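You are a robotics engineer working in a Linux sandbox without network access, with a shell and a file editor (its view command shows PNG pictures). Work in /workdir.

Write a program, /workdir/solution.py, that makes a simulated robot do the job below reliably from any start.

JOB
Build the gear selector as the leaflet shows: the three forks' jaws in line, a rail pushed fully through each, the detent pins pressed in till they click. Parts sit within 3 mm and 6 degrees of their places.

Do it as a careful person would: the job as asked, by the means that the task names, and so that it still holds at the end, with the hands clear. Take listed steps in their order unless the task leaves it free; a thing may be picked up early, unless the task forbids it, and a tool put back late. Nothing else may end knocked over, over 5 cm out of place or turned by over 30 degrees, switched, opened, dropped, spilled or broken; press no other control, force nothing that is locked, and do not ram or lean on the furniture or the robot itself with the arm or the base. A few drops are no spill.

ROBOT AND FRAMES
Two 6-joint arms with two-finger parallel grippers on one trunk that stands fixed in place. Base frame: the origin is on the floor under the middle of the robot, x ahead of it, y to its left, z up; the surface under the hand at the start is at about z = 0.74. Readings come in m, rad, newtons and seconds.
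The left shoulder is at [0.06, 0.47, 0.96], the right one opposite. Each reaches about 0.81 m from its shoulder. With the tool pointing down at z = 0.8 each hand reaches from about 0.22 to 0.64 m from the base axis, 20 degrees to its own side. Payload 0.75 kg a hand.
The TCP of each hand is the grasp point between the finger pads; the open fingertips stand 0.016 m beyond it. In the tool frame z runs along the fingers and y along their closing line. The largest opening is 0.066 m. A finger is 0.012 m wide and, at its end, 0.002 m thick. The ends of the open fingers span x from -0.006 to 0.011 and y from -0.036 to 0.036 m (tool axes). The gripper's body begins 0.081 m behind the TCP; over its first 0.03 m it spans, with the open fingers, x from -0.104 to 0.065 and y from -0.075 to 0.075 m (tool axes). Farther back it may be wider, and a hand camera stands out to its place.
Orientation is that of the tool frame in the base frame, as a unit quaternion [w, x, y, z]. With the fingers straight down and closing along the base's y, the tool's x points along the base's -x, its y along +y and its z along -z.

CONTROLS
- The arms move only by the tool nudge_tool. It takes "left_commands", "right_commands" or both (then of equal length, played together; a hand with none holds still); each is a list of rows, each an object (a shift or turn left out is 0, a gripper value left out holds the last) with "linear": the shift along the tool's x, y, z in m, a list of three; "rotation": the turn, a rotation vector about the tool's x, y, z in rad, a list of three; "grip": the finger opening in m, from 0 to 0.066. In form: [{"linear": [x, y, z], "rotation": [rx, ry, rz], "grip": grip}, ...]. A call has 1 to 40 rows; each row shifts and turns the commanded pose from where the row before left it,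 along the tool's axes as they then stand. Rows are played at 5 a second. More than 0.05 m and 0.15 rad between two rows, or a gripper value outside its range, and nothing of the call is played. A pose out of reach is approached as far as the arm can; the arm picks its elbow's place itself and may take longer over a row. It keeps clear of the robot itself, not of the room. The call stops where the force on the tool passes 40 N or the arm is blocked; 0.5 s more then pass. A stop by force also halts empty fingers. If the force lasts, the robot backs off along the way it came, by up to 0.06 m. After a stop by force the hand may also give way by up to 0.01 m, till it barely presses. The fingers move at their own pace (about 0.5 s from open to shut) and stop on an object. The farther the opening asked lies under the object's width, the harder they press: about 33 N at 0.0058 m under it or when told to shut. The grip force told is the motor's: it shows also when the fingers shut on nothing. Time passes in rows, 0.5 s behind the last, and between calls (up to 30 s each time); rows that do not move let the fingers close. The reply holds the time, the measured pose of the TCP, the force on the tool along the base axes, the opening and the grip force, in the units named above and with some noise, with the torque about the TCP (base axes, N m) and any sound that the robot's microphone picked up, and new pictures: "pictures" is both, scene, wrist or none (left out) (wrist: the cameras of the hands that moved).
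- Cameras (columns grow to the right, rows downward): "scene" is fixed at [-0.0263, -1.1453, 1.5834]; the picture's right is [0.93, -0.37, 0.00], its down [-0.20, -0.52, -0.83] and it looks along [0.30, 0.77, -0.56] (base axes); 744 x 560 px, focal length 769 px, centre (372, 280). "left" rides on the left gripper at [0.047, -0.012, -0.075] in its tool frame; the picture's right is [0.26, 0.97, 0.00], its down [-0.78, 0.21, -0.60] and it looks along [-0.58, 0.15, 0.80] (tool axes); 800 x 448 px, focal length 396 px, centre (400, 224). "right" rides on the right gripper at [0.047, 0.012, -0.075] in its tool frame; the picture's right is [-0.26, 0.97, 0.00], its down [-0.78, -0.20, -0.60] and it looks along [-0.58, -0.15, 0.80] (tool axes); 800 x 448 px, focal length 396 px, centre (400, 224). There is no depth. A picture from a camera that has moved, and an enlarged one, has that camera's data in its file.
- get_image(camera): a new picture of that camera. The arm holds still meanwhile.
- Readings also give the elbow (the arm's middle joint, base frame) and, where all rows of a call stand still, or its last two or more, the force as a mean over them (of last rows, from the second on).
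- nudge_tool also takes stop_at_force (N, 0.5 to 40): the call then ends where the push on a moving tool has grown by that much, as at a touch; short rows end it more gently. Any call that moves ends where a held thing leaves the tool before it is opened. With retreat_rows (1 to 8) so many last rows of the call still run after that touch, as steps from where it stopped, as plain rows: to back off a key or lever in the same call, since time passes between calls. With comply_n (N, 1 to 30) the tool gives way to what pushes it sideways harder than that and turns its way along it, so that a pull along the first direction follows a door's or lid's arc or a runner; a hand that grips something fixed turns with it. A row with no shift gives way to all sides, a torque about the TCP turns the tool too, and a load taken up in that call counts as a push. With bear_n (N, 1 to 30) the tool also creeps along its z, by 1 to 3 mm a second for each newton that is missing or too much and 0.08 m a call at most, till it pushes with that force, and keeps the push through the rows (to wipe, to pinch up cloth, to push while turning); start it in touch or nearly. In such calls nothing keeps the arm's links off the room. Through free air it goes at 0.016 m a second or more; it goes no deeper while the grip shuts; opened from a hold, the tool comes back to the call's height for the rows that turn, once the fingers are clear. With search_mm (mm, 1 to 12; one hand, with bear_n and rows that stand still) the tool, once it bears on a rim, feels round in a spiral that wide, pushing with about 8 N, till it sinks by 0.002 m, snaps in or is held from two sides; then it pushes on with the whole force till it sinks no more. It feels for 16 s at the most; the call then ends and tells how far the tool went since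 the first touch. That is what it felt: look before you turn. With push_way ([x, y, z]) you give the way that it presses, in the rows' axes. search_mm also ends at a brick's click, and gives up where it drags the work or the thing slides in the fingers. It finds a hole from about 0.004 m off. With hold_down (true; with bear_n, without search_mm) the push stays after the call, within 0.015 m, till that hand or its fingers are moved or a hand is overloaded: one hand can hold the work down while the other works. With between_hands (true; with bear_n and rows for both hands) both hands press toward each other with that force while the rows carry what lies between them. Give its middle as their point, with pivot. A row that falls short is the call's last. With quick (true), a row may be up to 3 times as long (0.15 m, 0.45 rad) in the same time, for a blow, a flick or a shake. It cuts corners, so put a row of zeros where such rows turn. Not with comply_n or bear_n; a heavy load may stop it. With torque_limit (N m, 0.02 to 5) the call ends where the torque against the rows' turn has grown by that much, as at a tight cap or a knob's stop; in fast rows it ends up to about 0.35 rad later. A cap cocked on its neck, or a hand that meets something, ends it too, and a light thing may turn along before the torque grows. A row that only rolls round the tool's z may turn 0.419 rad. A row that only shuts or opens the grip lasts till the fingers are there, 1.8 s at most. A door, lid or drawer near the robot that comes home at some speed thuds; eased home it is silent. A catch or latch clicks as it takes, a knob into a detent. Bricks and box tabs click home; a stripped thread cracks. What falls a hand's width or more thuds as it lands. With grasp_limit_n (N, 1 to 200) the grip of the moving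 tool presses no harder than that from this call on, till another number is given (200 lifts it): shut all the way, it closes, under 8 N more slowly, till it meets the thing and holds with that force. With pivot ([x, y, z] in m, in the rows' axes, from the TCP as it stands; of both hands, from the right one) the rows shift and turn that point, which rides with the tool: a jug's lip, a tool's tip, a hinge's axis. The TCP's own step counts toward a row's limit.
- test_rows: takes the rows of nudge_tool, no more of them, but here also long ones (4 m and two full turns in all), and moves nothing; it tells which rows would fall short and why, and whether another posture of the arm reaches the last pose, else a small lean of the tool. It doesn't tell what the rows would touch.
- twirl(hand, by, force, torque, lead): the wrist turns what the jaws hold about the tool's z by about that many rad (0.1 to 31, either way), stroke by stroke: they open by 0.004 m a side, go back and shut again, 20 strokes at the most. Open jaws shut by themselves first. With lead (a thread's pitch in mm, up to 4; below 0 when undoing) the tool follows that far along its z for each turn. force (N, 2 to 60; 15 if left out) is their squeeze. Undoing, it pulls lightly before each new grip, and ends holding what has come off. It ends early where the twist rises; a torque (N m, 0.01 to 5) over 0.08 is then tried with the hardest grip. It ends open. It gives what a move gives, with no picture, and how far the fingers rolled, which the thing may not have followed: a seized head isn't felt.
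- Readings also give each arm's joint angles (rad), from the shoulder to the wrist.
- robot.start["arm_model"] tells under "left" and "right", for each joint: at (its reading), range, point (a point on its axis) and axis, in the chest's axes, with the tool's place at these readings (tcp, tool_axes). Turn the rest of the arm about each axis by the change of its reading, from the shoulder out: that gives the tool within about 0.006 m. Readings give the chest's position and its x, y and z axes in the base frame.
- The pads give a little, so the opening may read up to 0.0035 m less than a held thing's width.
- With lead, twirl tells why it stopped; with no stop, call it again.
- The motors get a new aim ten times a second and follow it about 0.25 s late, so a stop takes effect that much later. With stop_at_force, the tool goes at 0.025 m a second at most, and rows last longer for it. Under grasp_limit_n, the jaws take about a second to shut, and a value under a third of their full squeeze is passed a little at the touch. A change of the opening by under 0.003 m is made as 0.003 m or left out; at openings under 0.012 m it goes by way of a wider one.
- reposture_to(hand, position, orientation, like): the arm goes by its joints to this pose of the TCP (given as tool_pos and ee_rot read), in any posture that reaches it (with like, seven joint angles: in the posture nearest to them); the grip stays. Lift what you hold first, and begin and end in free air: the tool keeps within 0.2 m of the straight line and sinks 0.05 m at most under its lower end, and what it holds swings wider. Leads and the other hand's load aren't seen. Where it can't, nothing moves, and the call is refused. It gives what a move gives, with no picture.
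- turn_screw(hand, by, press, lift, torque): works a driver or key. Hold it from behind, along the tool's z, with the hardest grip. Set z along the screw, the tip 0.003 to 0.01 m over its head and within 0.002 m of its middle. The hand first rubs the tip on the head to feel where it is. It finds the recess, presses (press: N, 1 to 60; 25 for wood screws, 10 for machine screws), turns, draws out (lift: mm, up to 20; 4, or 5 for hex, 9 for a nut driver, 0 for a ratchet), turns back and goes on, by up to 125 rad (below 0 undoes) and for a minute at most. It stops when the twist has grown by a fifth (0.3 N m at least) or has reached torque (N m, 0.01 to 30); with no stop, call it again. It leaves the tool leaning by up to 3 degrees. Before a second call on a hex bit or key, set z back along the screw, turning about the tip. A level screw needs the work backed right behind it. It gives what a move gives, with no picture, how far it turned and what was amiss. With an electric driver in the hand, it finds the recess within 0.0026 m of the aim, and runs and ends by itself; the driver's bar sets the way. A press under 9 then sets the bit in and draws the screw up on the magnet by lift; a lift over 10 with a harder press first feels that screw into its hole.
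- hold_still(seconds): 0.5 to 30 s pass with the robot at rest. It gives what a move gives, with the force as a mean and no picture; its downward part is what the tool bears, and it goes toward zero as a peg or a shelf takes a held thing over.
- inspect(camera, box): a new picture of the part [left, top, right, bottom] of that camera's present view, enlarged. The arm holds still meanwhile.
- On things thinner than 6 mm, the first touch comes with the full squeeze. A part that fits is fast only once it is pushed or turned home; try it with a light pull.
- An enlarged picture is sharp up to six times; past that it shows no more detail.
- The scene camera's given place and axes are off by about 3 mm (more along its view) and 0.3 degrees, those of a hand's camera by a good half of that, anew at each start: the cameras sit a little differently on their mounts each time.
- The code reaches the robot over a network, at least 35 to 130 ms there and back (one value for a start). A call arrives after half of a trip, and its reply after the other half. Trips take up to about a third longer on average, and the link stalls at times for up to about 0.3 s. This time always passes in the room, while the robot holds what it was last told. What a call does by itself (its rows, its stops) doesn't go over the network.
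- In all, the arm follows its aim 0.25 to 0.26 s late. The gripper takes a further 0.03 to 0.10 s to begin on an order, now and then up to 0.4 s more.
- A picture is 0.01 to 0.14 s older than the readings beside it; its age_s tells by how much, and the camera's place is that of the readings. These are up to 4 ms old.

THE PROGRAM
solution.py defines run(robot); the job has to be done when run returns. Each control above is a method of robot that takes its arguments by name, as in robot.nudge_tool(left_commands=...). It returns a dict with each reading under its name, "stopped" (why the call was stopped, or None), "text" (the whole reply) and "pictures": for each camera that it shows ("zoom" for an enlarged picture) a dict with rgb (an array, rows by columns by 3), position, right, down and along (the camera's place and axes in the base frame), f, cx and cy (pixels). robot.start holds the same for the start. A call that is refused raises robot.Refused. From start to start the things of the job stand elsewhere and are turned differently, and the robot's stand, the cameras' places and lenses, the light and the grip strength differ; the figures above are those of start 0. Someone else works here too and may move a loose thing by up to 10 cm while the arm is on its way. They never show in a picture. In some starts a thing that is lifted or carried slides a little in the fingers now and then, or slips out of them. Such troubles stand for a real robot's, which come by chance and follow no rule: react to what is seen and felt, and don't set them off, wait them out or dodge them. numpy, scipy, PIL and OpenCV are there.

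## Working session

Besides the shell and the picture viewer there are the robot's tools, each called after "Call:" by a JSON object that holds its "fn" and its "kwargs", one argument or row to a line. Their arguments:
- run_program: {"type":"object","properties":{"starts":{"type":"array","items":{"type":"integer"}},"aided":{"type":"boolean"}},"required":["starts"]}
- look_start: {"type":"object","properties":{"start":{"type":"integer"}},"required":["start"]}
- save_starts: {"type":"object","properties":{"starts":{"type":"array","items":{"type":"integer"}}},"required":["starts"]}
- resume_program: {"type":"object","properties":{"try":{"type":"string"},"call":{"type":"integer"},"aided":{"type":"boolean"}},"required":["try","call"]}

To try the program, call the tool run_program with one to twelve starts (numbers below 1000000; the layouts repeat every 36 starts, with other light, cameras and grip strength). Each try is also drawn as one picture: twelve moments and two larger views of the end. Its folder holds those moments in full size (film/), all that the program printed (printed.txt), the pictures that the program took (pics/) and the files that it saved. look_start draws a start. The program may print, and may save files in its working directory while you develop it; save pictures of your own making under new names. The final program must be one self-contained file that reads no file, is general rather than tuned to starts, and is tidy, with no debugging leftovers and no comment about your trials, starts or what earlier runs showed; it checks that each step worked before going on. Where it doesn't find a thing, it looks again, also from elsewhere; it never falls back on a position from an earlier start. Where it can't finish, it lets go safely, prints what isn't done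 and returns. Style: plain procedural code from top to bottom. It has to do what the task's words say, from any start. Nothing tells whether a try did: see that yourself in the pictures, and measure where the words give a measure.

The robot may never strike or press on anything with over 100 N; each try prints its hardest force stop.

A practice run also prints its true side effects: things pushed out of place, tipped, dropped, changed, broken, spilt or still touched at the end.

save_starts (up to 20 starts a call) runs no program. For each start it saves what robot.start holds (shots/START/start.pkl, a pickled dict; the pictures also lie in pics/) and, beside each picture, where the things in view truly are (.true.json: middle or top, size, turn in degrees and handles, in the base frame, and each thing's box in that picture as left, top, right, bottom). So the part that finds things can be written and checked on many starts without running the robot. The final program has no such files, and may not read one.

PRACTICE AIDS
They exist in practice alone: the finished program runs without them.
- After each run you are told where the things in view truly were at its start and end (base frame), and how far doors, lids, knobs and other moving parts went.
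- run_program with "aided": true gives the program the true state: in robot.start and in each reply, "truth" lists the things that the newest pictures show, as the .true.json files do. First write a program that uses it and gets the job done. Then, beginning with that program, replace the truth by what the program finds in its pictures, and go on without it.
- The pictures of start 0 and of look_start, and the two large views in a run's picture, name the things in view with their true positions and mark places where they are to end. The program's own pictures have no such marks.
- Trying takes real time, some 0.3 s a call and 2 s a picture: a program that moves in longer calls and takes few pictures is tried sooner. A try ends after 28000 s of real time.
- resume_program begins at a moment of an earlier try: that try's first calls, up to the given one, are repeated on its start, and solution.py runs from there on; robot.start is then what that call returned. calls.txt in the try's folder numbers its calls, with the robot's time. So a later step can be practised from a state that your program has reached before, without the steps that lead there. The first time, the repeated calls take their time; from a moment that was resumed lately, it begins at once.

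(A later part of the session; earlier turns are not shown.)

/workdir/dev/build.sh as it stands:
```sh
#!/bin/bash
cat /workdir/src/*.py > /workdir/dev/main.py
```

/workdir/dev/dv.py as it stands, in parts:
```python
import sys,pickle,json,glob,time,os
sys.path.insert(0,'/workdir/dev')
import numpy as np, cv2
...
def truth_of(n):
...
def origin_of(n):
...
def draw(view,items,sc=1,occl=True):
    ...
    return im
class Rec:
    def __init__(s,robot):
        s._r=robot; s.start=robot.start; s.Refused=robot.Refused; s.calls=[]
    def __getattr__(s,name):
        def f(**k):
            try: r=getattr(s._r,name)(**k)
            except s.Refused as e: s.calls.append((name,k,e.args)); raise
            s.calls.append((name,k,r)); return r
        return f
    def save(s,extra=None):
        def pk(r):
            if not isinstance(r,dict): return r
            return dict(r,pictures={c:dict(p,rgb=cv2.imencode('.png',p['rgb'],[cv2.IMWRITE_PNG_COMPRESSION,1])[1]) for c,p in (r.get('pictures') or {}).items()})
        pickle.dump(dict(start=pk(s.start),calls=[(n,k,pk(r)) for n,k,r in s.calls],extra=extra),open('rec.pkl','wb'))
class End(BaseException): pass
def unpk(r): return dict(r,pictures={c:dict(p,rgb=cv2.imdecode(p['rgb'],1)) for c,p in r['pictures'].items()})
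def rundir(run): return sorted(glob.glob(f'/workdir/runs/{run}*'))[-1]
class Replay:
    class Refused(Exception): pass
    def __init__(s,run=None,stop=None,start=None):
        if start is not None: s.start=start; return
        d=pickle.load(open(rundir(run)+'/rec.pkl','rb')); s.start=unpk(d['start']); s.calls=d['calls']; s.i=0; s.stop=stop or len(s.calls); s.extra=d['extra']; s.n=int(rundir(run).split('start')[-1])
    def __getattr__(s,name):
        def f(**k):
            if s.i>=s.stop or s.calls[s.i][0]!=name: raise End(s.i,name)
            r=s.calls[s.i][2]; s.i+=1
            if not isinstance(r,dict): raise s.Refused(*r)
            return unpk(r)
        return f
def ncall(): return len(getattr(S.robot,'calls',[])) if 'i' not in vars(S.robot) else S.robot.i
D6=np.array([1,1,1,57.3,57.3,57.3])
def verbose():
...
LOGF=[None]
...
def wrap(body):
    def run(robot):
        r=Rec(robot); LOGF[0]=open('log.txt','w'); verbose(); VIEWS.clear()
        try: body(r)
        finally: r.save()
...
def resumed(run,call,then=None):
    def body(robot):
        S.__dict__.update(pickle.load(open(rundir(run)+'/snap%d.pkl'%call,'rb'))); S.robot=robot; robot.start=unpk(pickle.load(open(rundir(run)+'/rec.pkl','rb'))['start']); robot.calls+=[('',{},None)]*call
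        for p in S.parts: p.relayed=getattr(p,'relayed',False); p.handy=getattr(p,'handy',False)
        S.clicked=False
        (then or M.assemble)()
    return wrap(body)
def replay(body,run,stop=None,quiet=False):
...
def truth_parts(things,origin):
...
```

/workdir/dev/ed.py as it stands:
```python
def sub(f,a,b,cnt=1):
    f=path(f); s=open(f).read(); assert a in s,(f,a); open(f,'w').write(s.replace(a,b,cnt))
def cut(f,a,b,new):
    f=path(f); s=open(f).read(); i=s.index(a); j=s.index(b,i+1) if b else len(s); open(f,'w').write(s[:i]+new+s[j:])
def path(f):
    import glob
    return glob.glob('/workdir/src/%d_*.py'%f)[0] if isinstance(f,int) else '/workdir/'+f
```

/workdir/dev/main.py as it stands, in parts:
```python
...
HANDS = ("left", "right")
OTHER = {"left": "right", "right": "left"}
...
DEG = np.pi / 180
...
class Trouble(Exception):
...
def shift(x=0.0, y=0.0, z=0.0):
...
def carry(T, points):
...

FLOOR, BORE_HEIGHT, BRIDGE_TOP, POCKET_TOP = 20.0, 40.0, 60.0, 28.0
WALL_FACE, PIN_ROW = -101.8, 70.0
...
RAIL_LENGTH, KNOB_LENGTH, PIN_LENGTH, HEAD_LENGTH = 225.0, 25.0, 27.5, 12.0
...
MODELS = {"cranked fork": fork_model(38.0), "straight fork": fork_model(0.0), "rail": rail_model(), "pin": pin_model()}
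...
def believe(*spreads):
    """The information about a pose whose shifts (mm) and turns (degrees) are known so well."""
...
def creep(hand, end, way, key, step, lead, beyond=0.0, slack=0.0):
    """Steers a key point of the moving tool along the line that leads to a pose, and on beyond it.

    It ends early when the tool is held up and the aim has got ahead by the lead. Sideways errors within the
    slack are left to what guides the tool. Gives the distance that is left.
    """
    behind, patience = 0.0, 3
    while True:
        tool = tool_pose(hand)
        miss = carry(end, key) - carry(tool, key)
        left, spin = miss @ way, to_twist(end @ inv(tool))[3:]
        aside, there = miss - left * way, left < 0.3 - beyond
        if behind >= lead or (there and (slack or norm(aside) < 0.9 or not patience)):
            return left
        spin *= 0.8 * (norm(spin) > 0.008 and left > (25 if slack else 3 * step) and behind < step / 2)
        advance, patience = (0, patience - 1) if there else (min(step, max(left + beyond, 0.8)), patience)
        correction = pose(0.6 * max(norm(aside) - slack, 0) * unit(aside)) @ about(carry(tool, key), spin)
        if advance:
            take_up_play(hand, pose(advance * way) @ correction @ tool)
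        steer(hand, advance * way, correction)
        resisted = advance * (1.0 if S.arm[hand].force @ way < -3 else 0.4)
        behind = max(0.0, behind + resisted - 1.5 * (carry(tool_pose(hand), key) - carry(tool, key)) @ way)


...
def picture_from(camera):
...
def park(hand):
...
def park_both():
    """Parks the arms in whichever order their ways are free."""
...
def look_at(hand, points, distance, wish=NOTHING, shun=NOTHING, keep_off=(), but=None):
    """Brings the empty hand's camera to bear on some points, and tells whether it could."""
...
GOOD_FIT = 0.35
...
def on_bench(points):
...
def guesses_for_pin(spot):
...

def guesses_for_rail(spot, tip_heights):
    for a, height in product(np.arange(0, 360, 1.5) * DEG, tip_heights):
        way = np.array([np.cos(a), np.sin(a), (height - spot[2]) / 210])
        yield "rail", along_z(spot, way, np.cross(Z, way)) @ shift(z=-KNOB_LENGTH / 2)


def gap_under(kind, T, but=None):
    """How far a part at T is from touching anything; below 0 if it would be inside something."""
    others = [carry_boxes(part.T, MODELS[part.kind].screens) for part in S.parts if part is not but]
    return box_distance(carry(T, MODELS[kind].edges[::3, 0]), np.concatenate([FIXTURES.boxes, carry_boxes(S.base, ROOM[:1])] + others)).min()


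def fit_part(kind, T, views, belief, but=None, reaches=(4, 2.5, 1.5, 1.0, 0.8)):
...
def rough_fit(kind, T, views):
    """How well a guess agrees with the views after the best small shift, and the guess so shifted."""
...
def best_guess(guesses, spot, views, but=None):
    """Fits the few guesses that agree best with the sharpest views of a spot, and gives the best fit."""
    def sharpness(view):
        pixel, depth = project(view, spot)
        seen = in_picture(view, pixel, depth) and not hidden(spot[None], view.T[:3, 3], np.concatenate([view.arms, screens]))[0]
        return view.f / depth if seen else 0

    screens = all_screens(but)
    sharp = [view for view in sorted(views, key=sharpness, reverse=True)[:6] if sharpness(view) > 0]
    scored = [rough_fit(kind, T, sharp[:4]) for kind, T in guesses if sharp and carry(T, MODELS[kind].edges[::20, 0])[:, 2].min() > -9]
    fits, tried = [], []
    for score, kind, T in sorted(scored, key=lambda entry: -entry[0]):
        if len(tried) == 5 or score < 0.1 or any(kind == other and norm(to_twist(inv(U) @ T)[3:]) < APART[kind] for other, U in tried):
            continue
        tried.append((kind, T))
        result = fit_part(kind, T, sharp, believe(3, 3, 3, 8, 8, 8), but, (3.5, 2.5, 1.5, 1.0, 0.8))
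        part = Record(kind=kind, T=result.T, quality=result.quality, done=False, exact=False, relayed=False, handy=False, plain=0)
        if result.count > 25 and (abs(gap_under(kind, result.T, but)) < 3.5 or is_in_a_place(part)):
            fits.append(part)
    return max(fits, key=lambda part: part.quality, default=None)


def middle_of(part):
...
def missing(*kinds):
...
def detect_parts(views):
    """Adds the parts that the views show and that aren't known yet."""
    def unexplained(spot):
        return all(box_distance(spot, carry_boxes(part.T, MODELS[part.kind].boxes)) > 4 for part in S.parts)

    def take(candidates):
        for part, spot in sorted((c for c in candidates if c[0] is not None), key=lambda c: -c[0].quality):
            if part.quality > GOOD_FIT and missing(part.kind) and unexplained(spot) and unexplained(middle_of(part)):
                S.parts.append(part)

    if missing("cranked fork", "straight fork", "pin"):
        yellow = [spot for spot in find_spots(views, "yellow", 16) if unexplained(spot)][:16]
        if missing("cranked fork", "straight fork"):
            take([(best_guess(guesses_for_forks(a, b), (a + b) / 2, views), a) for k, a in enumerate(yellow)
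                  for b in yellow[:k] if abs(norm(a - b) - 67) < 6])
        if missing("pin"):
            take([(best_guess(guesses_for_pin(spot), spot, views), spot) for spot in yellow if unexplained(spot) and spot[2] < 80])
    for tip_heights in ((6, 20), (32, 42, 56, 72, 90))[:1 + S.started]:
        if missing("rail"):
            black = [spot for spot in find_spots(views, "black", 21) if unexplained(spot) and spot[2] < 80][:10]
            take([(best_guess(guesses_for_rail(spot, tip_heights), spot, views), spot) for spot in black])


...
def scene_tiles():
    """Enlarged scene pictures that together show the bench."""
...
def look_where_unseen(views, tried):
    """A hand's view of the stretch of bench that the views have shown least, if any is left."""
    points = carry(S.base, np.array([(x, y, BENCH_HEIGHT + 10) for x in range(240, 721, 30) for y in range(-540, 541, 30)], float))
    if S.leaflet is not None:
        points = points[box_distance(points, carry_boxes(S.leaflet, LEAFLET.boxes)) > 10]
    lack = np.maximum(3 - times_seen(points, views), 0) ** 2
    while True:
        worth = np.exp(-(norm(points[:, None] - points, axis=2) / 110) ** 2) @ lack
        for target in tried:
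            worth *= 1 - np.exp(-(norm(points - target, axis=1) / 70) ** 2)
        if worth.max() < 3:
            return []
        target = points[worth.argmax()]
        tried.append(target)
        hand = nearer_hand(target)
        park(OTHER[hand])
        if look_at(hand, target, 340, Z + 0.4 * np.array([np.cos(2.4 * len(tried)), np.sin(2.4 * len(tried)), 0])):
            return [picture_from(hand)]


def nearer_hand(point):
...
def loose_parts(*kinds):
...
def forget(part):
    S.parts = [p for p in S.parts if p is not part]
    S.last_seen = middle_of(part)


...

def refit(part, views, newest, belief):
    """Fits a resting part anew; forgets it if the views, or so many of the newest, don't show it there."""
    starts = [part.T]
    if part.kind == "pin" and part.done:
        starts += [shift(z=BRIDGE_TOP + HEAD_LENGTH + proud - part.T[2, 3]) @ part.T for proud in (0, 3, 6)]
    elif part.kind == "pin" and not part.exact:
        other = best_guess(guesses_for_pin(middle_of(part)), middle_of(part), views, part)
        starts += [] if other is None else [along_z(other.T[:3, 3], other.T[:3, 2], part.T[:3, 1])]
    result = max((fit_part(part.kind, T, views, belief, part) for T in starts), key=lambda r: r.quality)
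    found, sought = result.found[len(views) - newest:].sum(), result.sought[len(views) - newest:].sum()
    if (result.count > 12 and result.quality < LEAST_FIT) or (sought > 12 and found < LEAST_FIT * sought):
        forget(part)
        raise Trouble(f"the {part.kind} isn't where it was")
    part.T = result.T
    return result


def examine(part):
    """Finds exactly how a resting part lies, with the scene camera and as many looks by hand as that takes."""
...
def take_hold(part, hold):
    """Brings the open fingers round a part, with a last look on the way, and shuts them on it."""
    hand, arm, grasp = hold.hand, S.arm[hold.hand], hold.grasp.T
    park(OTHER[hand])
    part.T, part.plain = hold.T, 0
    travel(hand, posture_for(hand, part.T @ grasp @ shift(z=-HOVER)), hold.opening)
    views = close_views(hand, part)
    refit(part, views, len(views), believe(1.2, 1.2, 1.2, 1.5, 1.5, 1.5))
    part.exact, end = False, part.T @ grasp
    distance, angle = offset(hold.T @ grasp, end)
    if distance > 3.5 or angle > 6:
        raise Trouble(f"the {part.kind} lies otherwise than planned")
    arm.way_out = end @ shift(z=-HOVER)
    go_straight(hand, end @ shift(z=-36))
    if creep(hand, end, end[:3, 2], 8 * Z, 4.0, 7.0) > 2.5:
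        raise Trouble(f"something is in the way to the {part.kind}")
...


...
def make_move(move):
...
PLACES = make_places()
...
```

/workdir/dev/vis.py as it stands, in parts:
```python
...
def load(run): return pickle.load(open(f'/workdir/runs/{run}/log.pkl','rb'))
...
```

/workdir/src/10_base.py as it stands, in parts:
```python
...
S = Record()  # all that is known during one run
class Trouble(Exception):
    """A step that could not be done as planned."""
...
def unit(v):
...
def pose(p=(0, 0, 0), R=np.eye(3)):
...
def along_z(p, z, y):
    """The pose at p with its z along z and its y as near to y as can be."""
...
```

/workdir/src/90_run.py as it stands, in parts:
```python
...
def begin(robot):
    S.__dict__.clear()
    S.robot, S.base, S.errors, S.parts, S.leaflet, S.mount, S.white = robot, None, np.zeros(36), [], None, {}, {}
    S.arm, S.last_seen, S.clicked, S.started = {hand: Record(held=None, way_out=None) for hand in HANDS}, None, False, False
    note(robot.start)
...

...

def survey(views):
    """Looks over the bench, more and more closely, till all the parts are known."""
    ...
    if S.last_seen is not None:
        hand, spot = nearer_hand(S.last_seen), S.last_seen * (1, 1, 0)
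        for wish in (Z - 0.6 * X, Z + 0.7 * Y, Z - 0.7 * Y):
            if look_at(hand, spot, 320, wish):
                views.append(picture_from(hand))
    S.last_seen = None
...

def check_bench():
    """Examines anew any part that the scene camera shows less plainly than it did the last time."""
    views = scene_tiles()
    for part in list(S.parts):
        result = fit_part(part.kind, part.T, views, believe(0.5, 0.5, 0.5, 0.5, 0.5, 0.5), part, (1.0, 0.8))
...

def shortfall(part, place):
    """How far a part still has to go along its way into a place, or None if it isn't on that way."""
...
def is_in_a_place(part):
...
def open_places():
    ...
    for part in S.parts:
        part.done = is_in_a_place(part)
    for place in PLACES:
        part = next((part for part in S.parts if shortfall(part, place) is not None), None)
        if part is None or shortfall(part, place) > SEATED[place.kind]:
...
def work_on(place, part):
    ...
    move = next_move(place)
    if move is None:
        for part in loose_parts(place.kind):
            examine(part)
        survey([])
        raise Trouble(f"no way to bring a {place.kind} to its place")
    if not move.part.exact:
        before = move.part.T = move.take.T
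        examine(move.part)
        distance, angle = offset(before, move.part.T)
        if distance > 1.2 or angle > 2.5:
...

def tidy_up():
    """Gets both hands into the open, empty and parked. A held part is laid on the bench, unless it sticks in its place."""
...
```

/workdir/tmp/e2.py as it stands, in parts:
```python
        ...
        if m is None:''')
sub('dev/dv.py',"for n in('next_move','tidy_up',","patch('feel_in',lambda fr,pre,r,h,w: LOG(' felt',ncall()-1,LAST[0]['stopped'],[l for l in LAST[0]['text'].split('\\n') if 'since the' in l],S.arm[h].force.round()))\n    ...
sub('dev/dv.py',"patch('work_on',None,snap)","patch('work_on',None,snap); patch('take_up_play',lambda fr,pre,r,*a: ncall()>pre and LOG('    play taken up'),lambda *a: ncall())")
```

```bash
cd /workdir; PYTHONPATH=dev python3 - <<'E'
from ed import *
cut('dev/dv.py','class Rec:','class End(','''class Rec:
    def __init__(s,robot):
        s._r=robot; s.start=robot.start; s.Refused=robot.Refused; s.calls=[]; s._n=0; s._f=open('rec2.pkl','wb')
        pickle.dump(dict(s.start,pictures={c:dict(p,rgb=cv2.imencode('.png',p['rgb'])[1]) for c,p in (s.start.get('pictures') or {}).items()}),s._f)
    def _put(s,name,k,r):
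        if isinstance(r,dict):
            pics={}
            for c,p in (r.get('pictures') or {}).items(): pics[c]=dict(p,rgb=s._n); s._n+=1
            r=dict(r,pictures=pics)
        pickle.dump((len(s.calls),name,k,r),s._f); s._f.flush(); s.calls.append(None)
    def __getattr__(s,name):
        def f(**k):
            try: r=getattr(s._r,name)(**k)
            except s.Refused as e: s._put(name,k,e.args); raise
            s._put(name,k,r); return r
        return f
    def save(s): s._f.close()
def load_rec(run):
    d=rundir(run)
    if os.path.exists(d+'/rec.pkl'): return pickle.load(open(d+'/rec.pkl','rb'))
    f=open(d+'/rec2.pkl','rb'); start=pickle.load(f); calls=[]
    files=sorted((p for p in glob.glob(d+'/pics/*.png') if not os.path.basename(p).startswith('000_')),key=lambda p:int(os.path.basename(p).split('_')[0]))
    while True:
        try: i,n,k,r=pickle.load(f)
        except EOFError: break
        calls+=[('',{},None)]*(i-len(calls))+[(n,k,r)]
    pics=[p for _,_,r in calls if isinstance(r,dict) for p in r['pictures'].values()]
    for p,name in zip(pics,files[len(files)-len(pics):]): p['rgb']=name
    return dict(start=start,calls=calls,extra=None)
''')
sub('dev/dv.py',"rgb=cv2.imdecode(p['rgb'],1)) for","rgb=cv2.imread(p['rgb'])[...,::-1].copy() if isinstance(p['rgb'],str) else cv2.imdecode(p['rgb'],1)) for")
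import re
for f in('dev/dv.py','dev/pics.py','dev/t51.py'):
    s=open('/workdir/'+f).read()
    s=re.sub(r"pickle\.load\(open\(rundir\(([^()]*)\)\+'/rec\.pkl','rb'\)\)",r"load_rec(\1)",s); open('/workdir/'+f,'w').write(s)
sub('dev/dv.py',"r=Rec(robot); LOGF[0]","open('main_used.py','w').write(open(M.__file__).read()); r=Rec(robot); LOGF[0]")

# survey looks at the surroundings of the spot
sub(90,'''        hand, spot = nearer_hand(S.last_seen), S.last_seen * (1, 1, 0)
        for wish in (Z - 0.6 * X, Z + 0.7 * Y, Z - 0.7 * Y):
            if look_at(hand, spot, 320, wish):
''','''        hand = nearer_hand(S.last_seen)
        around = S.last_seen * (1, 1, 0) + np.array([(x, y, 30) for x, y in product((-60, 0, 60), repeat=2)])
        for wish in (Z - 0.6 * X, Z + 0.7 * Y, Z - 0.7 * Y):
            if look_at(hand, around, 320, wish):
''')
sub(60,'''def gap_under(''','''def guesses_like(part):
    """Poses that the scene camera can hardly tell from a part's."""
    sight = unit(middle_of(part) - S.scene.T[:3, 3])
    if part.kind == "pin":
        return guesses_for_pin(middle_of(part))
    if part.kind == "rail":
        return [("rail", along_z(part.T[:3, 3] + a * sight, RAIL_LENGTH * part.T[:3, 2] + (b - a) * sight, part.T[:3, 1]))
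                for a, b in product(range(-42, 43, 6), repeat=2)]
    return [(part.kind, pose(a * sight) @ part.T) for a in range(-24, 25, 4)]


def gap_under(''')
cut(80,'    starts = [part.T]\n','    found, sought = result','''    starts = [part.T]
    if part.done:
        place = min((place for place in PLACES if place.kind == part.kind), key=lambda place: abs(place.T[0, 3] - part.T[0, 3]))
        starts += [pose(-out * place.way) @ place.T for out in (0, 3, 6, (place.T - part.T)[:3, 3] @ place.way)]
    elif not part.exact:
        other = best_guess(guesses_like(part), middle_of(part), views, part)
        if other is not None:
            starts.append(along_z(other.T[:3, 3], other.T[:3, 2], part.T[:3, 1]) if MODELS[part.kind].round else other.T)
    result = max((fit_part(part.kind, T, views, belief, part) for T in starts), key=lambda r: r.quality)
''')
sub(80,"if distance > 3.5 or angle > 6:\n        raise Trouble(f\"the {part.kind} lies","if distance > 6 or angle > 6:\n        raise Trouble(f\"the {part.kind} lies")
sub(40,"if behind >= lead or (there","if behind >= (lead if left > 0 else min(lead, 2.5)) or (there")
E
bash dev/build.sh; grep -n "load_rec" dev/*.py | cut -c1-100; cat src/10_base.py | sed -n 1,110p
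```

```text
dev/dv.py:47:def load_rec(run):
dev/dv.py:66:        d=load_rec(run); s.start=unpk(d['start']); s.calls=d['calls']; s.i=0; s.stop=st
dev/dv.py:138:        S.__dict__.update(pickle.load(open(rundir(run)+'/snap%d.pkl'%call,'rb'))); S.r
dev/dv.py:196:    d=load_rec(run); begin(Replay(start=unpk(d['start']))); out=[]
dev/dv.py:230:    d=load_rec(run); out=[]; cmd={}; rd=read_joints
dev/pics.py:2:d=load_rec(sys.argv[1]); ims=[]
dev/t51.py:3:d=load_rec(run); cmd={}
"""Builds the gear selector: three forks, then three rails, then three detent pins.

Lengths are in mm and angles in rad. The world frame is the housing's: its origin lies on the bench under
the middle of the black plate, y runs along the rails towards the pin holes, z is up. The housing and the
racks serve as a calibration target, from which the arms' joint errors and the cameras' places are found.
"""
import heapq
from contextlib import contextmanager, suppress
from functools import cache
from itertools import product
from types import SimpleNamespace as Record

import cv2
import numpy as np
from numpy.linalg import inv, norm
from scipy.spatial.transform import Rotation

HANDS = ("left", "right")
OTHER = {"left": "right", "right": "left"}
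X, Y, Z = np.eye(3)
DEG = np.pi / 180
S = Record()  # all that is known during one run


class Trouble(Exception):
    """A step that could not be done as planned."""


# ---------------------------------------------------------------------------------------------- geometry

def unit(v):
    return v / np.maximum(norm(v, axis=-1, keepdims=True), 1e-12)


def pose(p=(0, 0, 0), R=np.eye(3)):
    T = np.eye(4)
    T[:3, :3], T[:3, 3] = R, p
    return T


def shift(x=0.0, y=0.0, z=0.0):
    return pose((x, y, z))


def turn(axis, angle):
    """The turn about coordinate axis 0, 1 or 2; an array of angles gives an array of poses."""
    i, j = (axis + 1) % 3, (axis + 2) % 3
    T = np.zeros(np.shape(angle) + (4, 4))
    T[..., axis, axis] = T[..., 3, 3] = 1
    T[..., i, i] = T[..., j, j] = np.cos(angle)
    T[..., j, i] = np.sin(angle)
    T[..., i, j] = -np.sin(angle)
    return T


def from_twist(x):
    return pose(x[:3], Rotation.from_rotvec(x[3:]).as_matrix())


def to_twist(T):
    return np.r_[T[:3, 3], Rotation.from_matrix(T[:3, :3]).as_rotvec()]


def adjoint(T):
    """Carries a small twist from the frame T into the frame that T is given in."""
    R = T[:3, :3]
    return np.block([[R, np.cross(T[:3, 3], R.T).T], [np.zeros((3, 3)), R]])


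def carry(T, points):
    return points @ np.swapaxes(T[..., :3, :3], -1, -2) + (T[..., None, :3, 3] if T.ndim > 2 else T[:3, 3])


def along_z(p, z, y):
    """The pose at p with its z along z and its y as near to y as can be."""
    z = unit(np.asarray(z, float))
    x = unit(np.cross(y, z) + 1e-9 * X)
    return pose(p, np.c_[x, np.cross(z, x), z])


def box(x0, x1, y0, y1, z0, z1):
    """One box as a set of boxes. Each has five rows: its three axes, its middle, its half sizes."""
    low, high = np.array([x0, y0, z0], float), np.array([x1, y1, z1], float)
    return np.array([[X, Y, Z, (low + high) / 2, abs(high - low) / 2]])


def carry_boxes(T, boxes):
    out = boxes.copy()
    out[:, :4] = boxes[:, :4] @ T[:3, :3].T
    out[:, 3] += T[:3, 3]
    return out


def box_coordinates(points, boxes):
    axes = boxes[:, :3].reshape(-1, 3)
    middles = (axes * np.repeat(boxes[:, 3], 3, axis=0)).sum(1)
    return (points @ axes.T - middles).reshape(points.shape[:-1] + (len(boxes), 3))


def box_distance(points, boxes):
    """The distance from each point to the nearest box, below 0 inside one."""
    q = abs(box_coordinates(points, boxes)) - boxes[:, 4]
    return (norm(np.maximum(q, 0), axis=-1) + np.minimum(q.max(-1), 0)).min(-1)


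def hidden(points, eye, boxes):
    """Which points a box hides from the eye."""
    if not len(boxes) or not len(points):
        return np.zeros(len(points), bool)
    start = box_coordinates(points, boxes)
```

```bash
cd /workdir; python3 - <<'E'
import sys; sys.path.insert(0,'/workdir/dev')
from dv import *
P={}
for n in range(36):
    o=origin_of(n)
    for p in truth_parts(truth_of(n),o):
        pts=carry(p.T,MODELS[p.kind].edges[:,0])+o
        P.setdefault(p.kind,[]).append(np.r_[pts.min(0),pts.max(0),middle_of(p)+o])
for k,v in P.items():
    v=np.array(v); print(k,len(v),v[:,:3].min(0).round(),v[:,3:6].max(0).round(),'mid',v[:,6:].min(0).round(),v[:,6:].max(0).round())
O=np.array([origin_of(n) for n in range(36)]); print(O.min(0),O.max(0)); print(origin_of(103))
E
```

```text
cranked fork 72 [393.  29. 744.] [627. 371. 854.] mid [405.  71. 802.] [615. 321. 802.]
straight fork 36 [ 255. -213.  714.] [739. 422. 850.] mid [ 274. -174.  772.] [710. 383. 798.]
rail 108 [ 281. -606.  739.] [799. 168. 771.] mid [ 320. -500.  747.] [686.  57. 762.]
pin 107 [ 244. -314.  739.] [681. 402. 762.] mid [ 256. -302.  748.] [670. 391. 753.]
[ 320.  -160.5  740. ] [470.   89.5 740. ]
[ 420.  -109.5  740. ]
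```

```bash
cd /workdir; PYTHONPATH=dev python3 - <<'E'
from ed import *
cut(90,'def survey(views):','def shortfall(','''def look_around(spot):
    """A hand's views of the bench about a spot, from three sides."""
    hand, views = nearer_hand(spot), []
    points = spot * (1, 1, 0) + np.array([(x, y, 30) for x, y in product((-60, 0, 60), repeat=2)])
    park(OTHER[hand])
    for wish in (Z - 0.6 * X, Z + 0.7 * Y, Z - 0.7 * Y):
        if look_at(hand, points, 320, wish):
            views.append(picture_from(hand))
    return views


def survey(views):
    """Looks over the bench, more and more closely, till all the parts are known exactly."""
    views, tried = views + scene_tiles(), []
    for _ in range(5):
        while S.doubted:
            views += look_around(S.doubted.pop())
        detect_parts(views)
        while missing() and (more := look_where_unseen(views, tried) + look_where_unseen(views, tried)):
            views += more
            detect_parts(views)
        for part in [part for part in S.parts if not part.exact]:
            with suppress(Trouble):
                examine(part)
        if not S.doubted:
            break
    park_both()


def check_bench():
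    """Examines anew any part that may have been stirred, or that the scene camera shows less plainly than before."""
    views = scene_tiles()
    for part in list(S.parts):
        result = fit_part(part.kind, part.T, views, believe(0.5, 0.5, 0.5, 0.5, 0.5, 0.5), part, (1.0, 0.8))
        was, part.plain = part.plain, result.quality
        if not part.exact or (result.count > 15 and result.quality < 0.6 * was):
            examine(part)


''')
cut(90,'    if move is None:\n','def tidy_up','''    if move is None:
        for part in loose_parts(place.kind):
            forget(part)
        survey([])
        raise Trouble(f"no way to bring a {place.kind} to its place")
    make_move(move)


''')
sub(90,'''            check_bench()
            if S.last_seen is not None:
                survey([])
''','''            if S.doubted:
                survey([])
            check_bench()
''')
sub(90,"S.arm, S.last_seen, S.clicked, S.started = {hand: Record(held=None, way_out=None) for hand in HANDS}, None, False, False","S.arm, S.doubted, S.clicked, S.started = {hand: Record(held=None, way_out=None) for hand in HANDS}, [], False, False")
sub(80,"    S.last_seen = middle_of(part)","    S.doubted.append(middle_of(part))")
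cut(80,'def refit(','    result = max((fit_part','''def other_starts(part, views):
    """Poses other than its supposed one from which a fit may find a part."""
    if part.done:
        place = min((place for place in PLACES if place.kind == part.kind), key=lambda place: abs(place.T[0, 3] - part.T[0, 3]))
        return [pose(-out * place.way) @ place.T for out in (0, 3, 6, (place.T - part.T)[:3, 3] @ place.way)]
    other = best_guess(guesses_like(part), middle_of(part), views, part)
    return [] if other is None else [other.T]


def refit(part, views, newest, belief):
    """Fits a resting part anew; forgets it if the views, or so many of the newest, don't show it there."""
    starts = [part.T] + ([] if part.exact else other_starts(part, views))
''')
sub(60,'''            if part.quality > GOOD_FIT and missing(part.kind) and unexplained(spot) and unexplained(middle_of(part)):
''','''            middle = middle_of(part)
            if part.quality > GOOD_FIT and missing(part.kind) and on_bench(middle) and unexplained(spot) and unexplained(middle):
''')
sub(60,'''        if result.count > 25 and (abs(gap_under(kind, result.T, but)) < 3.5 or is_in_a_place(part)):
''','''        part.done = is_in_a_place(part)
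        if result.count > 25 and (part.done or abs(gap_under(kind, result.T, but)) < 3.5):
''')
sub(60,"quality=result.quality, done=False, exact=False","quality=result.quality, exact=False")
sub(60,'''    while True:
        worth = np.exp(''','''    while len(tried) < 16:
        worth = np.exp(''')
sub(60,'''        if worth.max() < 3:
            return []
''','''        if worth.max() < 3:
            break
''')
sub(60,'''            return [picture_from(hand)]
''','''            return [picture_from(hand)]
    return []
''')
sub('dev/dv.py',"        S.clicked=False\n","        S.clicked=False; S.doubted=getattr(S,'doubted',[]); S.started=True\n")
E
bash dev/build.sh; grep -n "last_seen" src/*.py dev/dv.py; python3 -c "import sys; print(sys.version)"; grep -n "done=" src/*.py | cut -c1-160
```

```text
3.13.15 (main, Aug  5 2026, 12:25:43) [GCC 15.3.0]
src/70_plan.py:231:    return PLACES[last], [Record(kind=place.kind, T=place.T, done=True) for place in PLACES[:last]] + [part]
```

```bash
cd /workdir; export OMP_NUM_THREADS=1 OPENBLAS_NUM_THREADS=1; cat >> dev/dv.py <<'E'
def at(run,call):
    """the state of a run at a snapshot, replaying on from there"""
    r=Replay(run); r.i=call; verbose(); S.__dict__.update(pickle.load(open(rundir(run)+'/snap%d.pkl'%call,'rb'))); S.robot=r
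    S.doubted=getattr(S,'doubted',[]); return r
E
cat > dev/t60.py <<'E'
from dv import *
import re
for run in ('031_start100','031_start102','031_start103'):
    bad=[int(x) for x in re.findall(r"TROUBLE in examine (\d+) the rail",open(rundir(run)+'/log.txt').read())]
    snaps=sorted(int(f.split('snap')[1][:-4]) for f in glob.glob(rundir(run)+'/snap*.pkl'))
    for b in bad[:4]:
        s=max(x for x in snaps if x<b)
        if b-s>14: continue
        at(run,s); part=[p for p in S.parts if p.kind=='rail' and not p.done and not p.exact]
        if not part: continue
        print('==',run,s,middle_of(part[0]).round(1)); t=time.time()
        try: M.examine(part[0])
        except (Trouble,End) as e: print('end',e, middle_of(part[0]).round(1),part[0].T[:3,2])
        print('%.1fs'%(time.time()-t))
E
cd dev; python3 t60.py | grep -v "view call" | cut -c1-150
```

```text
== 031_start100 573 [ 126.  -269.1   20.8]
  refit 582 rail q 0.19 n 506 doubt 0.63 [ 1.9 -0.3 -1.9 -0.2 -2.4 -0. ] s0.30 s0.13 r0.27 r0.02
  refit 582 rail q 0.26 n 514 doubt 0.49 [ 2.  -1.2 -2.1 -1.  -4.1 -0. ] s0.29 s0.13 r0.40 r0.23
end (583, 'reposture_to') [ 125.3 -271.4   26.7] [-0.05  1.    0.05]
2.2s
== 031_start100 796 [ 64.  -20.9  30.8]
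  refit 805 rail q 0.26 n 381 doubt 0.61 [ 1.2 -0.4  0.5  0.1 -0.4  0. ] s0.52 s0.51 r0.12 r0.12
TROUBLE in examine 805 the rail isn't where it was
end the rail isn't where it was [ 64.  -20.9  30.8] [ 0.01 -1.   -0.02]
1.6s
== 031_start100 818 [ 124.3 -286.6   24.2]
  refit 827 rail q 0.14 n 512 doubt 0.64 [-0.7 -0.5  0.5 -0.3 -0.1 -0. ] s0.24 s0.11 r0.07 r0.09
  refit 827 rail q 0.26 n 529 doubt 0.45 [-11.5   4.2  16.2   3.2   5.5  -0.3] s0.29 s0.13 r0.44 r0.24
end (828, 'reposture_to') [ 124.6 -271.2   27.4] [-0.06  1.    0.06]
2.1s
== 031_start100 840 [ 121.  -290.1   37.1]
  refit 849 rail q 0.15 n 570 doubt 0.52 [ 0.6 -0.6 -1.9  0.   0.2 -0. ] s0.22 s0.18 r0.09 r0.02
  refit 849 rail q 0.33 n 522 doubt 0.74 [-5.   2.8  9.3  4.7  7.4 -0.3] s0.52 s0.42 r0.08 r0.01
TROUBLE in examine 849 the rail isn't where it was
end the rail isn't where it was [ 121.  -290.1   37.1] [-0.14  0.95  0.28]
1.7s
== 031_start102 1143 [ 66.8 -19.1  21. ]
  refit 1153 rail q 0.34 n 241 doubt 0.75 [ 5.3  1.6 -1.4  0.  -0.4  0. ] s0.50 s0.44 r0.17 r0.27
  refit 1153 rail q 0.28 n 263 doubt 0.98 [-7.6 -3.7  7.9 -1.4  3.3  0.1] s0.41 s0.32 r0.17 r0.23
TROUBLE in examine 1153 the rail isn't where it was
end the rail isn't where it was [ 66.8 -19.1  21. ] [ 0.01 -1.   -0.04]
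1.6s
== 031_start102 1167 [-207.5 -399.7   13.6]
  refit 1175 rail q 0.27 n 260 doubt 1.07 [ 2.7 -0.6  0.1 -0.2 -2.6  0. ] s0.39 r0.23 r0.27
  refit 1175 rail q 0.27 n 262 doubt 1.03 [ 0.6 -0.7 -3.4 -0.3 -1.4  0. ] s0.37 r0.23 r0.28
end (1176, 'nudge_tool') [-207.6 -396.3   15.9] [ 0.   -1.    0.04]
1.2s
== 031_start102 1203 [ 120.5 -293.7   41. ]
  refit 1212 rail q 0.22 n 376 doubt 0.52 [-0.4  0.2  0.4  0.2  0.2  0. ] s0.47 s0.26 r0.08 r0.08
  refit 1212 rail q 0.15 n 361 doubt 0.79 [-11.3   5.2  -6.2  13.7  14.1  -1.4] s0.16 s0.01 r0.23 r0.19
TROUBLE in examine 1212 the rail isn't where it was
end the rail isn't where it was [ 120.5 -293.7   41. ] [-0.14  0.95  0.29]
1.4s
== 031_start102 1225 [-207.5 -394.5   12.3]
  refit 1233 rail q 0.27 n 255 doubt 1.03 [ 0.6 -0.3 -0.2 -0.3 -1.9  0. ] s0.37 r0.22 r0.29
  refit 1233 rail q 0.27 n 254 doubt 0.72 [-2.7 -0.4 -3.3 -0.1 -7.5 -0. ] s0.41 r0.20 r0.28
  refit 1239 rail q 0.13 n 590 doubt 0.49 [ 2.2 -0.2  3.4  0.  -1.3  0. ] s0.35 r0.22 r0.29 r0.02 r0.03
TROUBLE in examine 1239 the rail isn't where it was
end the rail isn't where it was [-207.3 -394.2   15.5] [ 0.   -1.    0.07]
2.3s
== 031_start103 65 [134.2 -40.6   6.7]
end (71, 'reposture_to') [134.2 -40.6   6.7] [-0.41 -0.91 -0.02]
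0.4s
== 031_start103 823 [335.6 833.1  11.5]
  refit 832 rail q 0.18 n 634 doubt 0.41 [ 0.8 -0.1  2.4  1.   0.1 -0. ] s0.25 s0.25 l0.05 l0.02
  refit 832 rail q 0.18 n 617 doubt 0.41 [-18.    1.1 -35.    1.    6.1  -0.1] s0.24 s0.25 l0.05 l0.03
TROUBLE in examine 832 the rail isn't where it was
end the rail isn't where it was [335.6 833.1  11.5] [0.33 0.94 0.04]
2.1s
== 031_start103 888 [339.7 834.5  19.8]
  refit 897 rail q 0.23 n 635 doubt 0.54 [ 0.6  0.5  0.5  0.2 -0.9 -0. ] s0.33 s0.34 l0.05 l0.02
TROUBLE in examine 897 the rail isn't where it was
end the rail isn't where it was [339.7 834.5  19.8] [0.36 0.93 0.09]
2.1s
```

```bash
cd /workdir/dev; export OMP_NUM_THREADS=1 OPENBLAS_NUM_THREADS=1; cat > t61.py <<'E'
from dv import *
at('031_start100',573); part=[p for p in S.parts if p.kind=='rail' and not p.done and not p.exact][0]
V=[]
f=M.refit
def g(part,views,*a): V[:]=views; raise End()
M.refit=g
try: M.examine(part)
except End: pass
T=along_z((130,-382.5,22),Y,-X)
r=fit_part('rail',T,V,believe(3,3,3,4,4,4),part); print(r.quality,r.found/r.sought,r.T.round(2), gap_under('rail',r.T,part))
print([rough_fit('rail',U,V)[0] for U in (T,r.T,part.T)])
ims=[draw(v,[(MODELS['rail'],r.T)]) for v in V]
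cv2.imwrite('/workdir/tmp/a.png',np.vstack([np.hstack([cv2.resize(i,(744,500)) for i in ims[k:k+2]]) for k in (0,2)])[...,::-1])
E
python3 t61.py | grep -v "view call"
```

```text
0.41698363679321626 [0.56 0.39 0.37 0.31] [[  -0.     -1.     -0.    130.07]
 [   0.01   -0.      1.   -383.39]
 [  -1.     -0.      0.01   21.14]
 [   0.      0.      0.      1.  ]] -0.5269468903395165
[np.float64(0.36457828393540104), np.float64(0.41419665389855564), np.float64(0.2100442251432615)]
```

View /workdir/tmp/a.png

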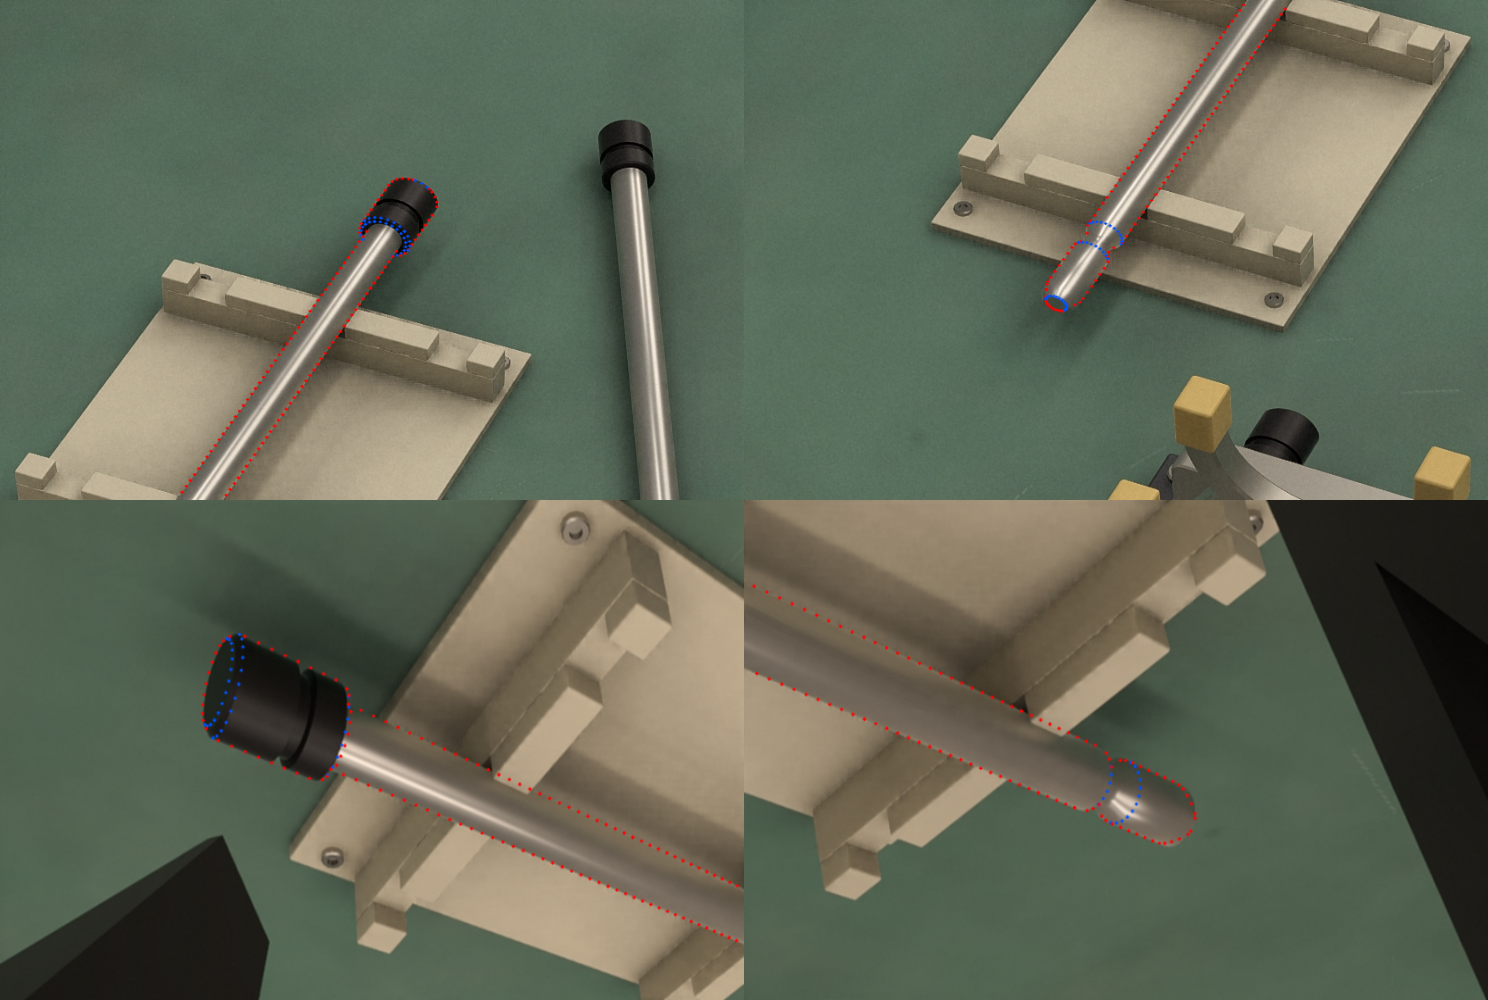

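```bash
cd /workdir; export OMP_NUM_THREADS=1 OPENBLAS_NUM_THREADS=1; PYTHONPATH=dev python3 - <<'E'
from ed import *
cut(60,'def guesses_for_rail(','def gap_under(','''def guesses_for_rail(spot, tip_heights, bearings=np.arange(0, 360, 1.5) * DEG):
    for a, height in product(bearings, tip_heights):
        way = np.array([np.cos(a), np.sin(a), (height - spot[2]) / 210])
        yield "rail", along_z(spot, way, np.cross(Z, way)) @ shift(z=-KNOB_LENGTH / 2)


def guesses_like(part):
    """Poses that a look from afar can hardly tell from a part's."""
    sight = unit(middle_of(part) - S.scene.T[:3, 3])
    if part.kind == "pin":
        return guesses_for_pin(middle_of(part))
    if part.kind == "rail":
        knob, tip = carry(part.T, np.outer((KNOB_LENGTH / 2, RAIL_LENGTH), Z))
        bearings = np.arctan2(*(tip - knob)[1::-1]) + np.arange(-9, 9.1, 0.6) * DEG
        return [guess for height, tip_height in ((9, 6), (RACK_HEIGHT, RACK_HEIGHT), (knob[2], 6), (knob[2], tip[2]))
                for guess in guesses_for_rail(knob + sight * (height - knob[2]) / sight[2], [tip_height], bearings)]
    return [(part.kind, pose(a * sight) @ part.T) for a in range(-24, 25, 4)]


''')
sub(60,"((6, 20), (32, 42","((6, RACK_HEIGHT), (32, 42")
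sub(20,"FLOOR, BORE_HEIGHT, BRIDGE_TOP, POCKET_TOP = 20.0, 40.0, 60.0, 28.0","FLOOR, BORE_HEIGHT, BRIDGE_TOP, POCKET_TOP, RACK_HEIGHT = 20.0, 40.0, 60.0, 28.0, 21.5")
E
bash dev/build.sh; cd dev; python3 t60.py | grep -v "view call" | grep "==\|^end\|examined\|s$" | cut -c1-150 | paste - - - | cut -c1-170; python3 - <<'E'
import glob,re,numpy as np
Q={}
for f in sorted(glob.glob('/workdir/runs/0[23]*/log.txt')):
    L=open(f).read().split('\n'); last=[]
    for l in L:
        m=re.match(r'  refit (\d+) (.*) q ([\d.]+) n',l)
        if m:
            if last and last[-1][0]!=m[1]: last=[]
            last.append((m[1],float(m[3]),m[2]))
        m=re.match(r' examined (\d+) (\w+).* short (\S+)',l)
        if m and last: Q.setdefault((m[2],m[3]!='None'),[]).append(max(x[1] for x in last))
for k,v in Q.items(): print(k,len(v),np.sort(v)[:8],np.median(v))
E
```

```text
== 031_start100 573 [ 126.  -269.1   20.8]	end (583, 'reposture_to') [ 130.  -270.9   21.7] [-0.    1.    0.01]	1.6s
== 031_start100 796 [ 64.  -20.9  30.8]	TROUBLE in examine 805 the rail isn't where it was	end the rail isn't where it was [ 64.  -20.9  30.8] [ 0.01 -1.   -0.02]
1.1s	== 031_start100 818 [ 124.3 -286.6   24.2]	 examined 827 rail [ 130.  -270.9   21.7] [-0.    1.    0.01] short None 
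1.6s	== 031_start100 840 [ 121.  -290.1   37.1]	TROUBLE in examine 849 the rail isn't where it was
end the rail isn't where it was [ 121.  -290.1   37.1] [-0.14  0.95  0.28]	1.4s	== 031_start102 1143 [ 66.8 -19.1  21. ]
TROUBLE in examine 1153 the rail isn't where it was	end the rail isn't where it was [ 66.8 -19.1  21. ] [ 0.01 -1.   -0.04]	1.3s
== 031_start102 1167 [-207.5 -399.7   13.6]	end (1176, 'nudge_tool') [-207.6 -399.7   16.1] [-0.   -1.    0.06]	0.9s
== 031_start102 1203 [ 120.5 -293.7   41. ]	end (1213, 'reposture_to') [ 130.7 -294.    20.7] [ 0.  1. -0.]	1.1s
== 031_start102 1225 [-207.5 -394.5   12.3]	TROUBLE in examine 1239 the rail isn't where it was	end the rail isn't where it was [-207.3 -394.2   15.5] [ 0.   -1.    0.07]
1.6s	== 031_start103 65 [134.2 -40.6   6.7]	end (71, 'reposture_to') [134.2 -40.6   6.7] [-0.41 -0.91 -0.02]
0.4s	== 031_start103 823 [335.6 833.1  11.5]	TROUBLE in examine 832 the rail isn't where it was
end the rail isn't where it was [335.6 833.1  11.5] [0.33 0.94 0.04]	1.6s	== 031_start103 888 [339.7 834.5  19.8]
TROUBLE in examine 897 the rail isn't where it was	end the rail isn't where it was [339.7 834.5  19.8] [0.36 0.93 0.09]	1.6s
('cranked', False) 23 [0.39 0.42 0.42 0.42 0.42 0.43 0.43 0.43] 0.45
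('cranked', True) 13 [0.43 0.44 0.45 0.45 0.46 0.47 0.47 0.47] 0.47
('straight', False) 11 [0.36 0.38 0.39 0.39 0.39 0.4  0.41 0.43] 0.4
('straight', True) 7 [0.42 0.46 0.47 0.49 0.49 0.52 0.52] 0.49
('rail', False) 18 [0.46 0.46 0.47 0.47 0.48 0.48 0.49 0.49] 0.495
('rail', True) 25 [0.33 0.38 0.39 0.42 0.43 0.44 0.48 0.49] 0.51
('pin', False) 21 [0.33 0.49 0.49 0.52 0.53 0.53 0.53 0.53] 0.54
('pin', True) 15 [0.55 0.56 0.58 0.58 0.58 0.59 0.61 0.61] 0.61
```

```bash
cd /workdir/dev; export OMP_NUM_THREADS=1 OPENBLAS_NUM_THREADS=1; python3 - <<'E' | grep -v "view call" | cut -c1-140 | tail -8
from dv import *
import resource
r=replay(M.run,'031_start101'); print(resource.getrusage(0).ru_maxrss/1e3,'MB', [(p.kind,p.done,p.exact) for p in S.parts])
E
python3 -m pyflakes main.py 2>&1 | head; cat ../solution.py
```

```text
SURVEY 38
replay ended (89, 'nudge_tool')
730.064 MB [('cranked fork', False, False), ('cranked fork', False, False), ('straight fork', False, False), ('pin', False, False), ('pin', 
python3.13: No module named pyflakes
import sys; sys.path.insert(0,'/workdir/dev'); import dv
run=dv.wrap(dv.M.run)
```

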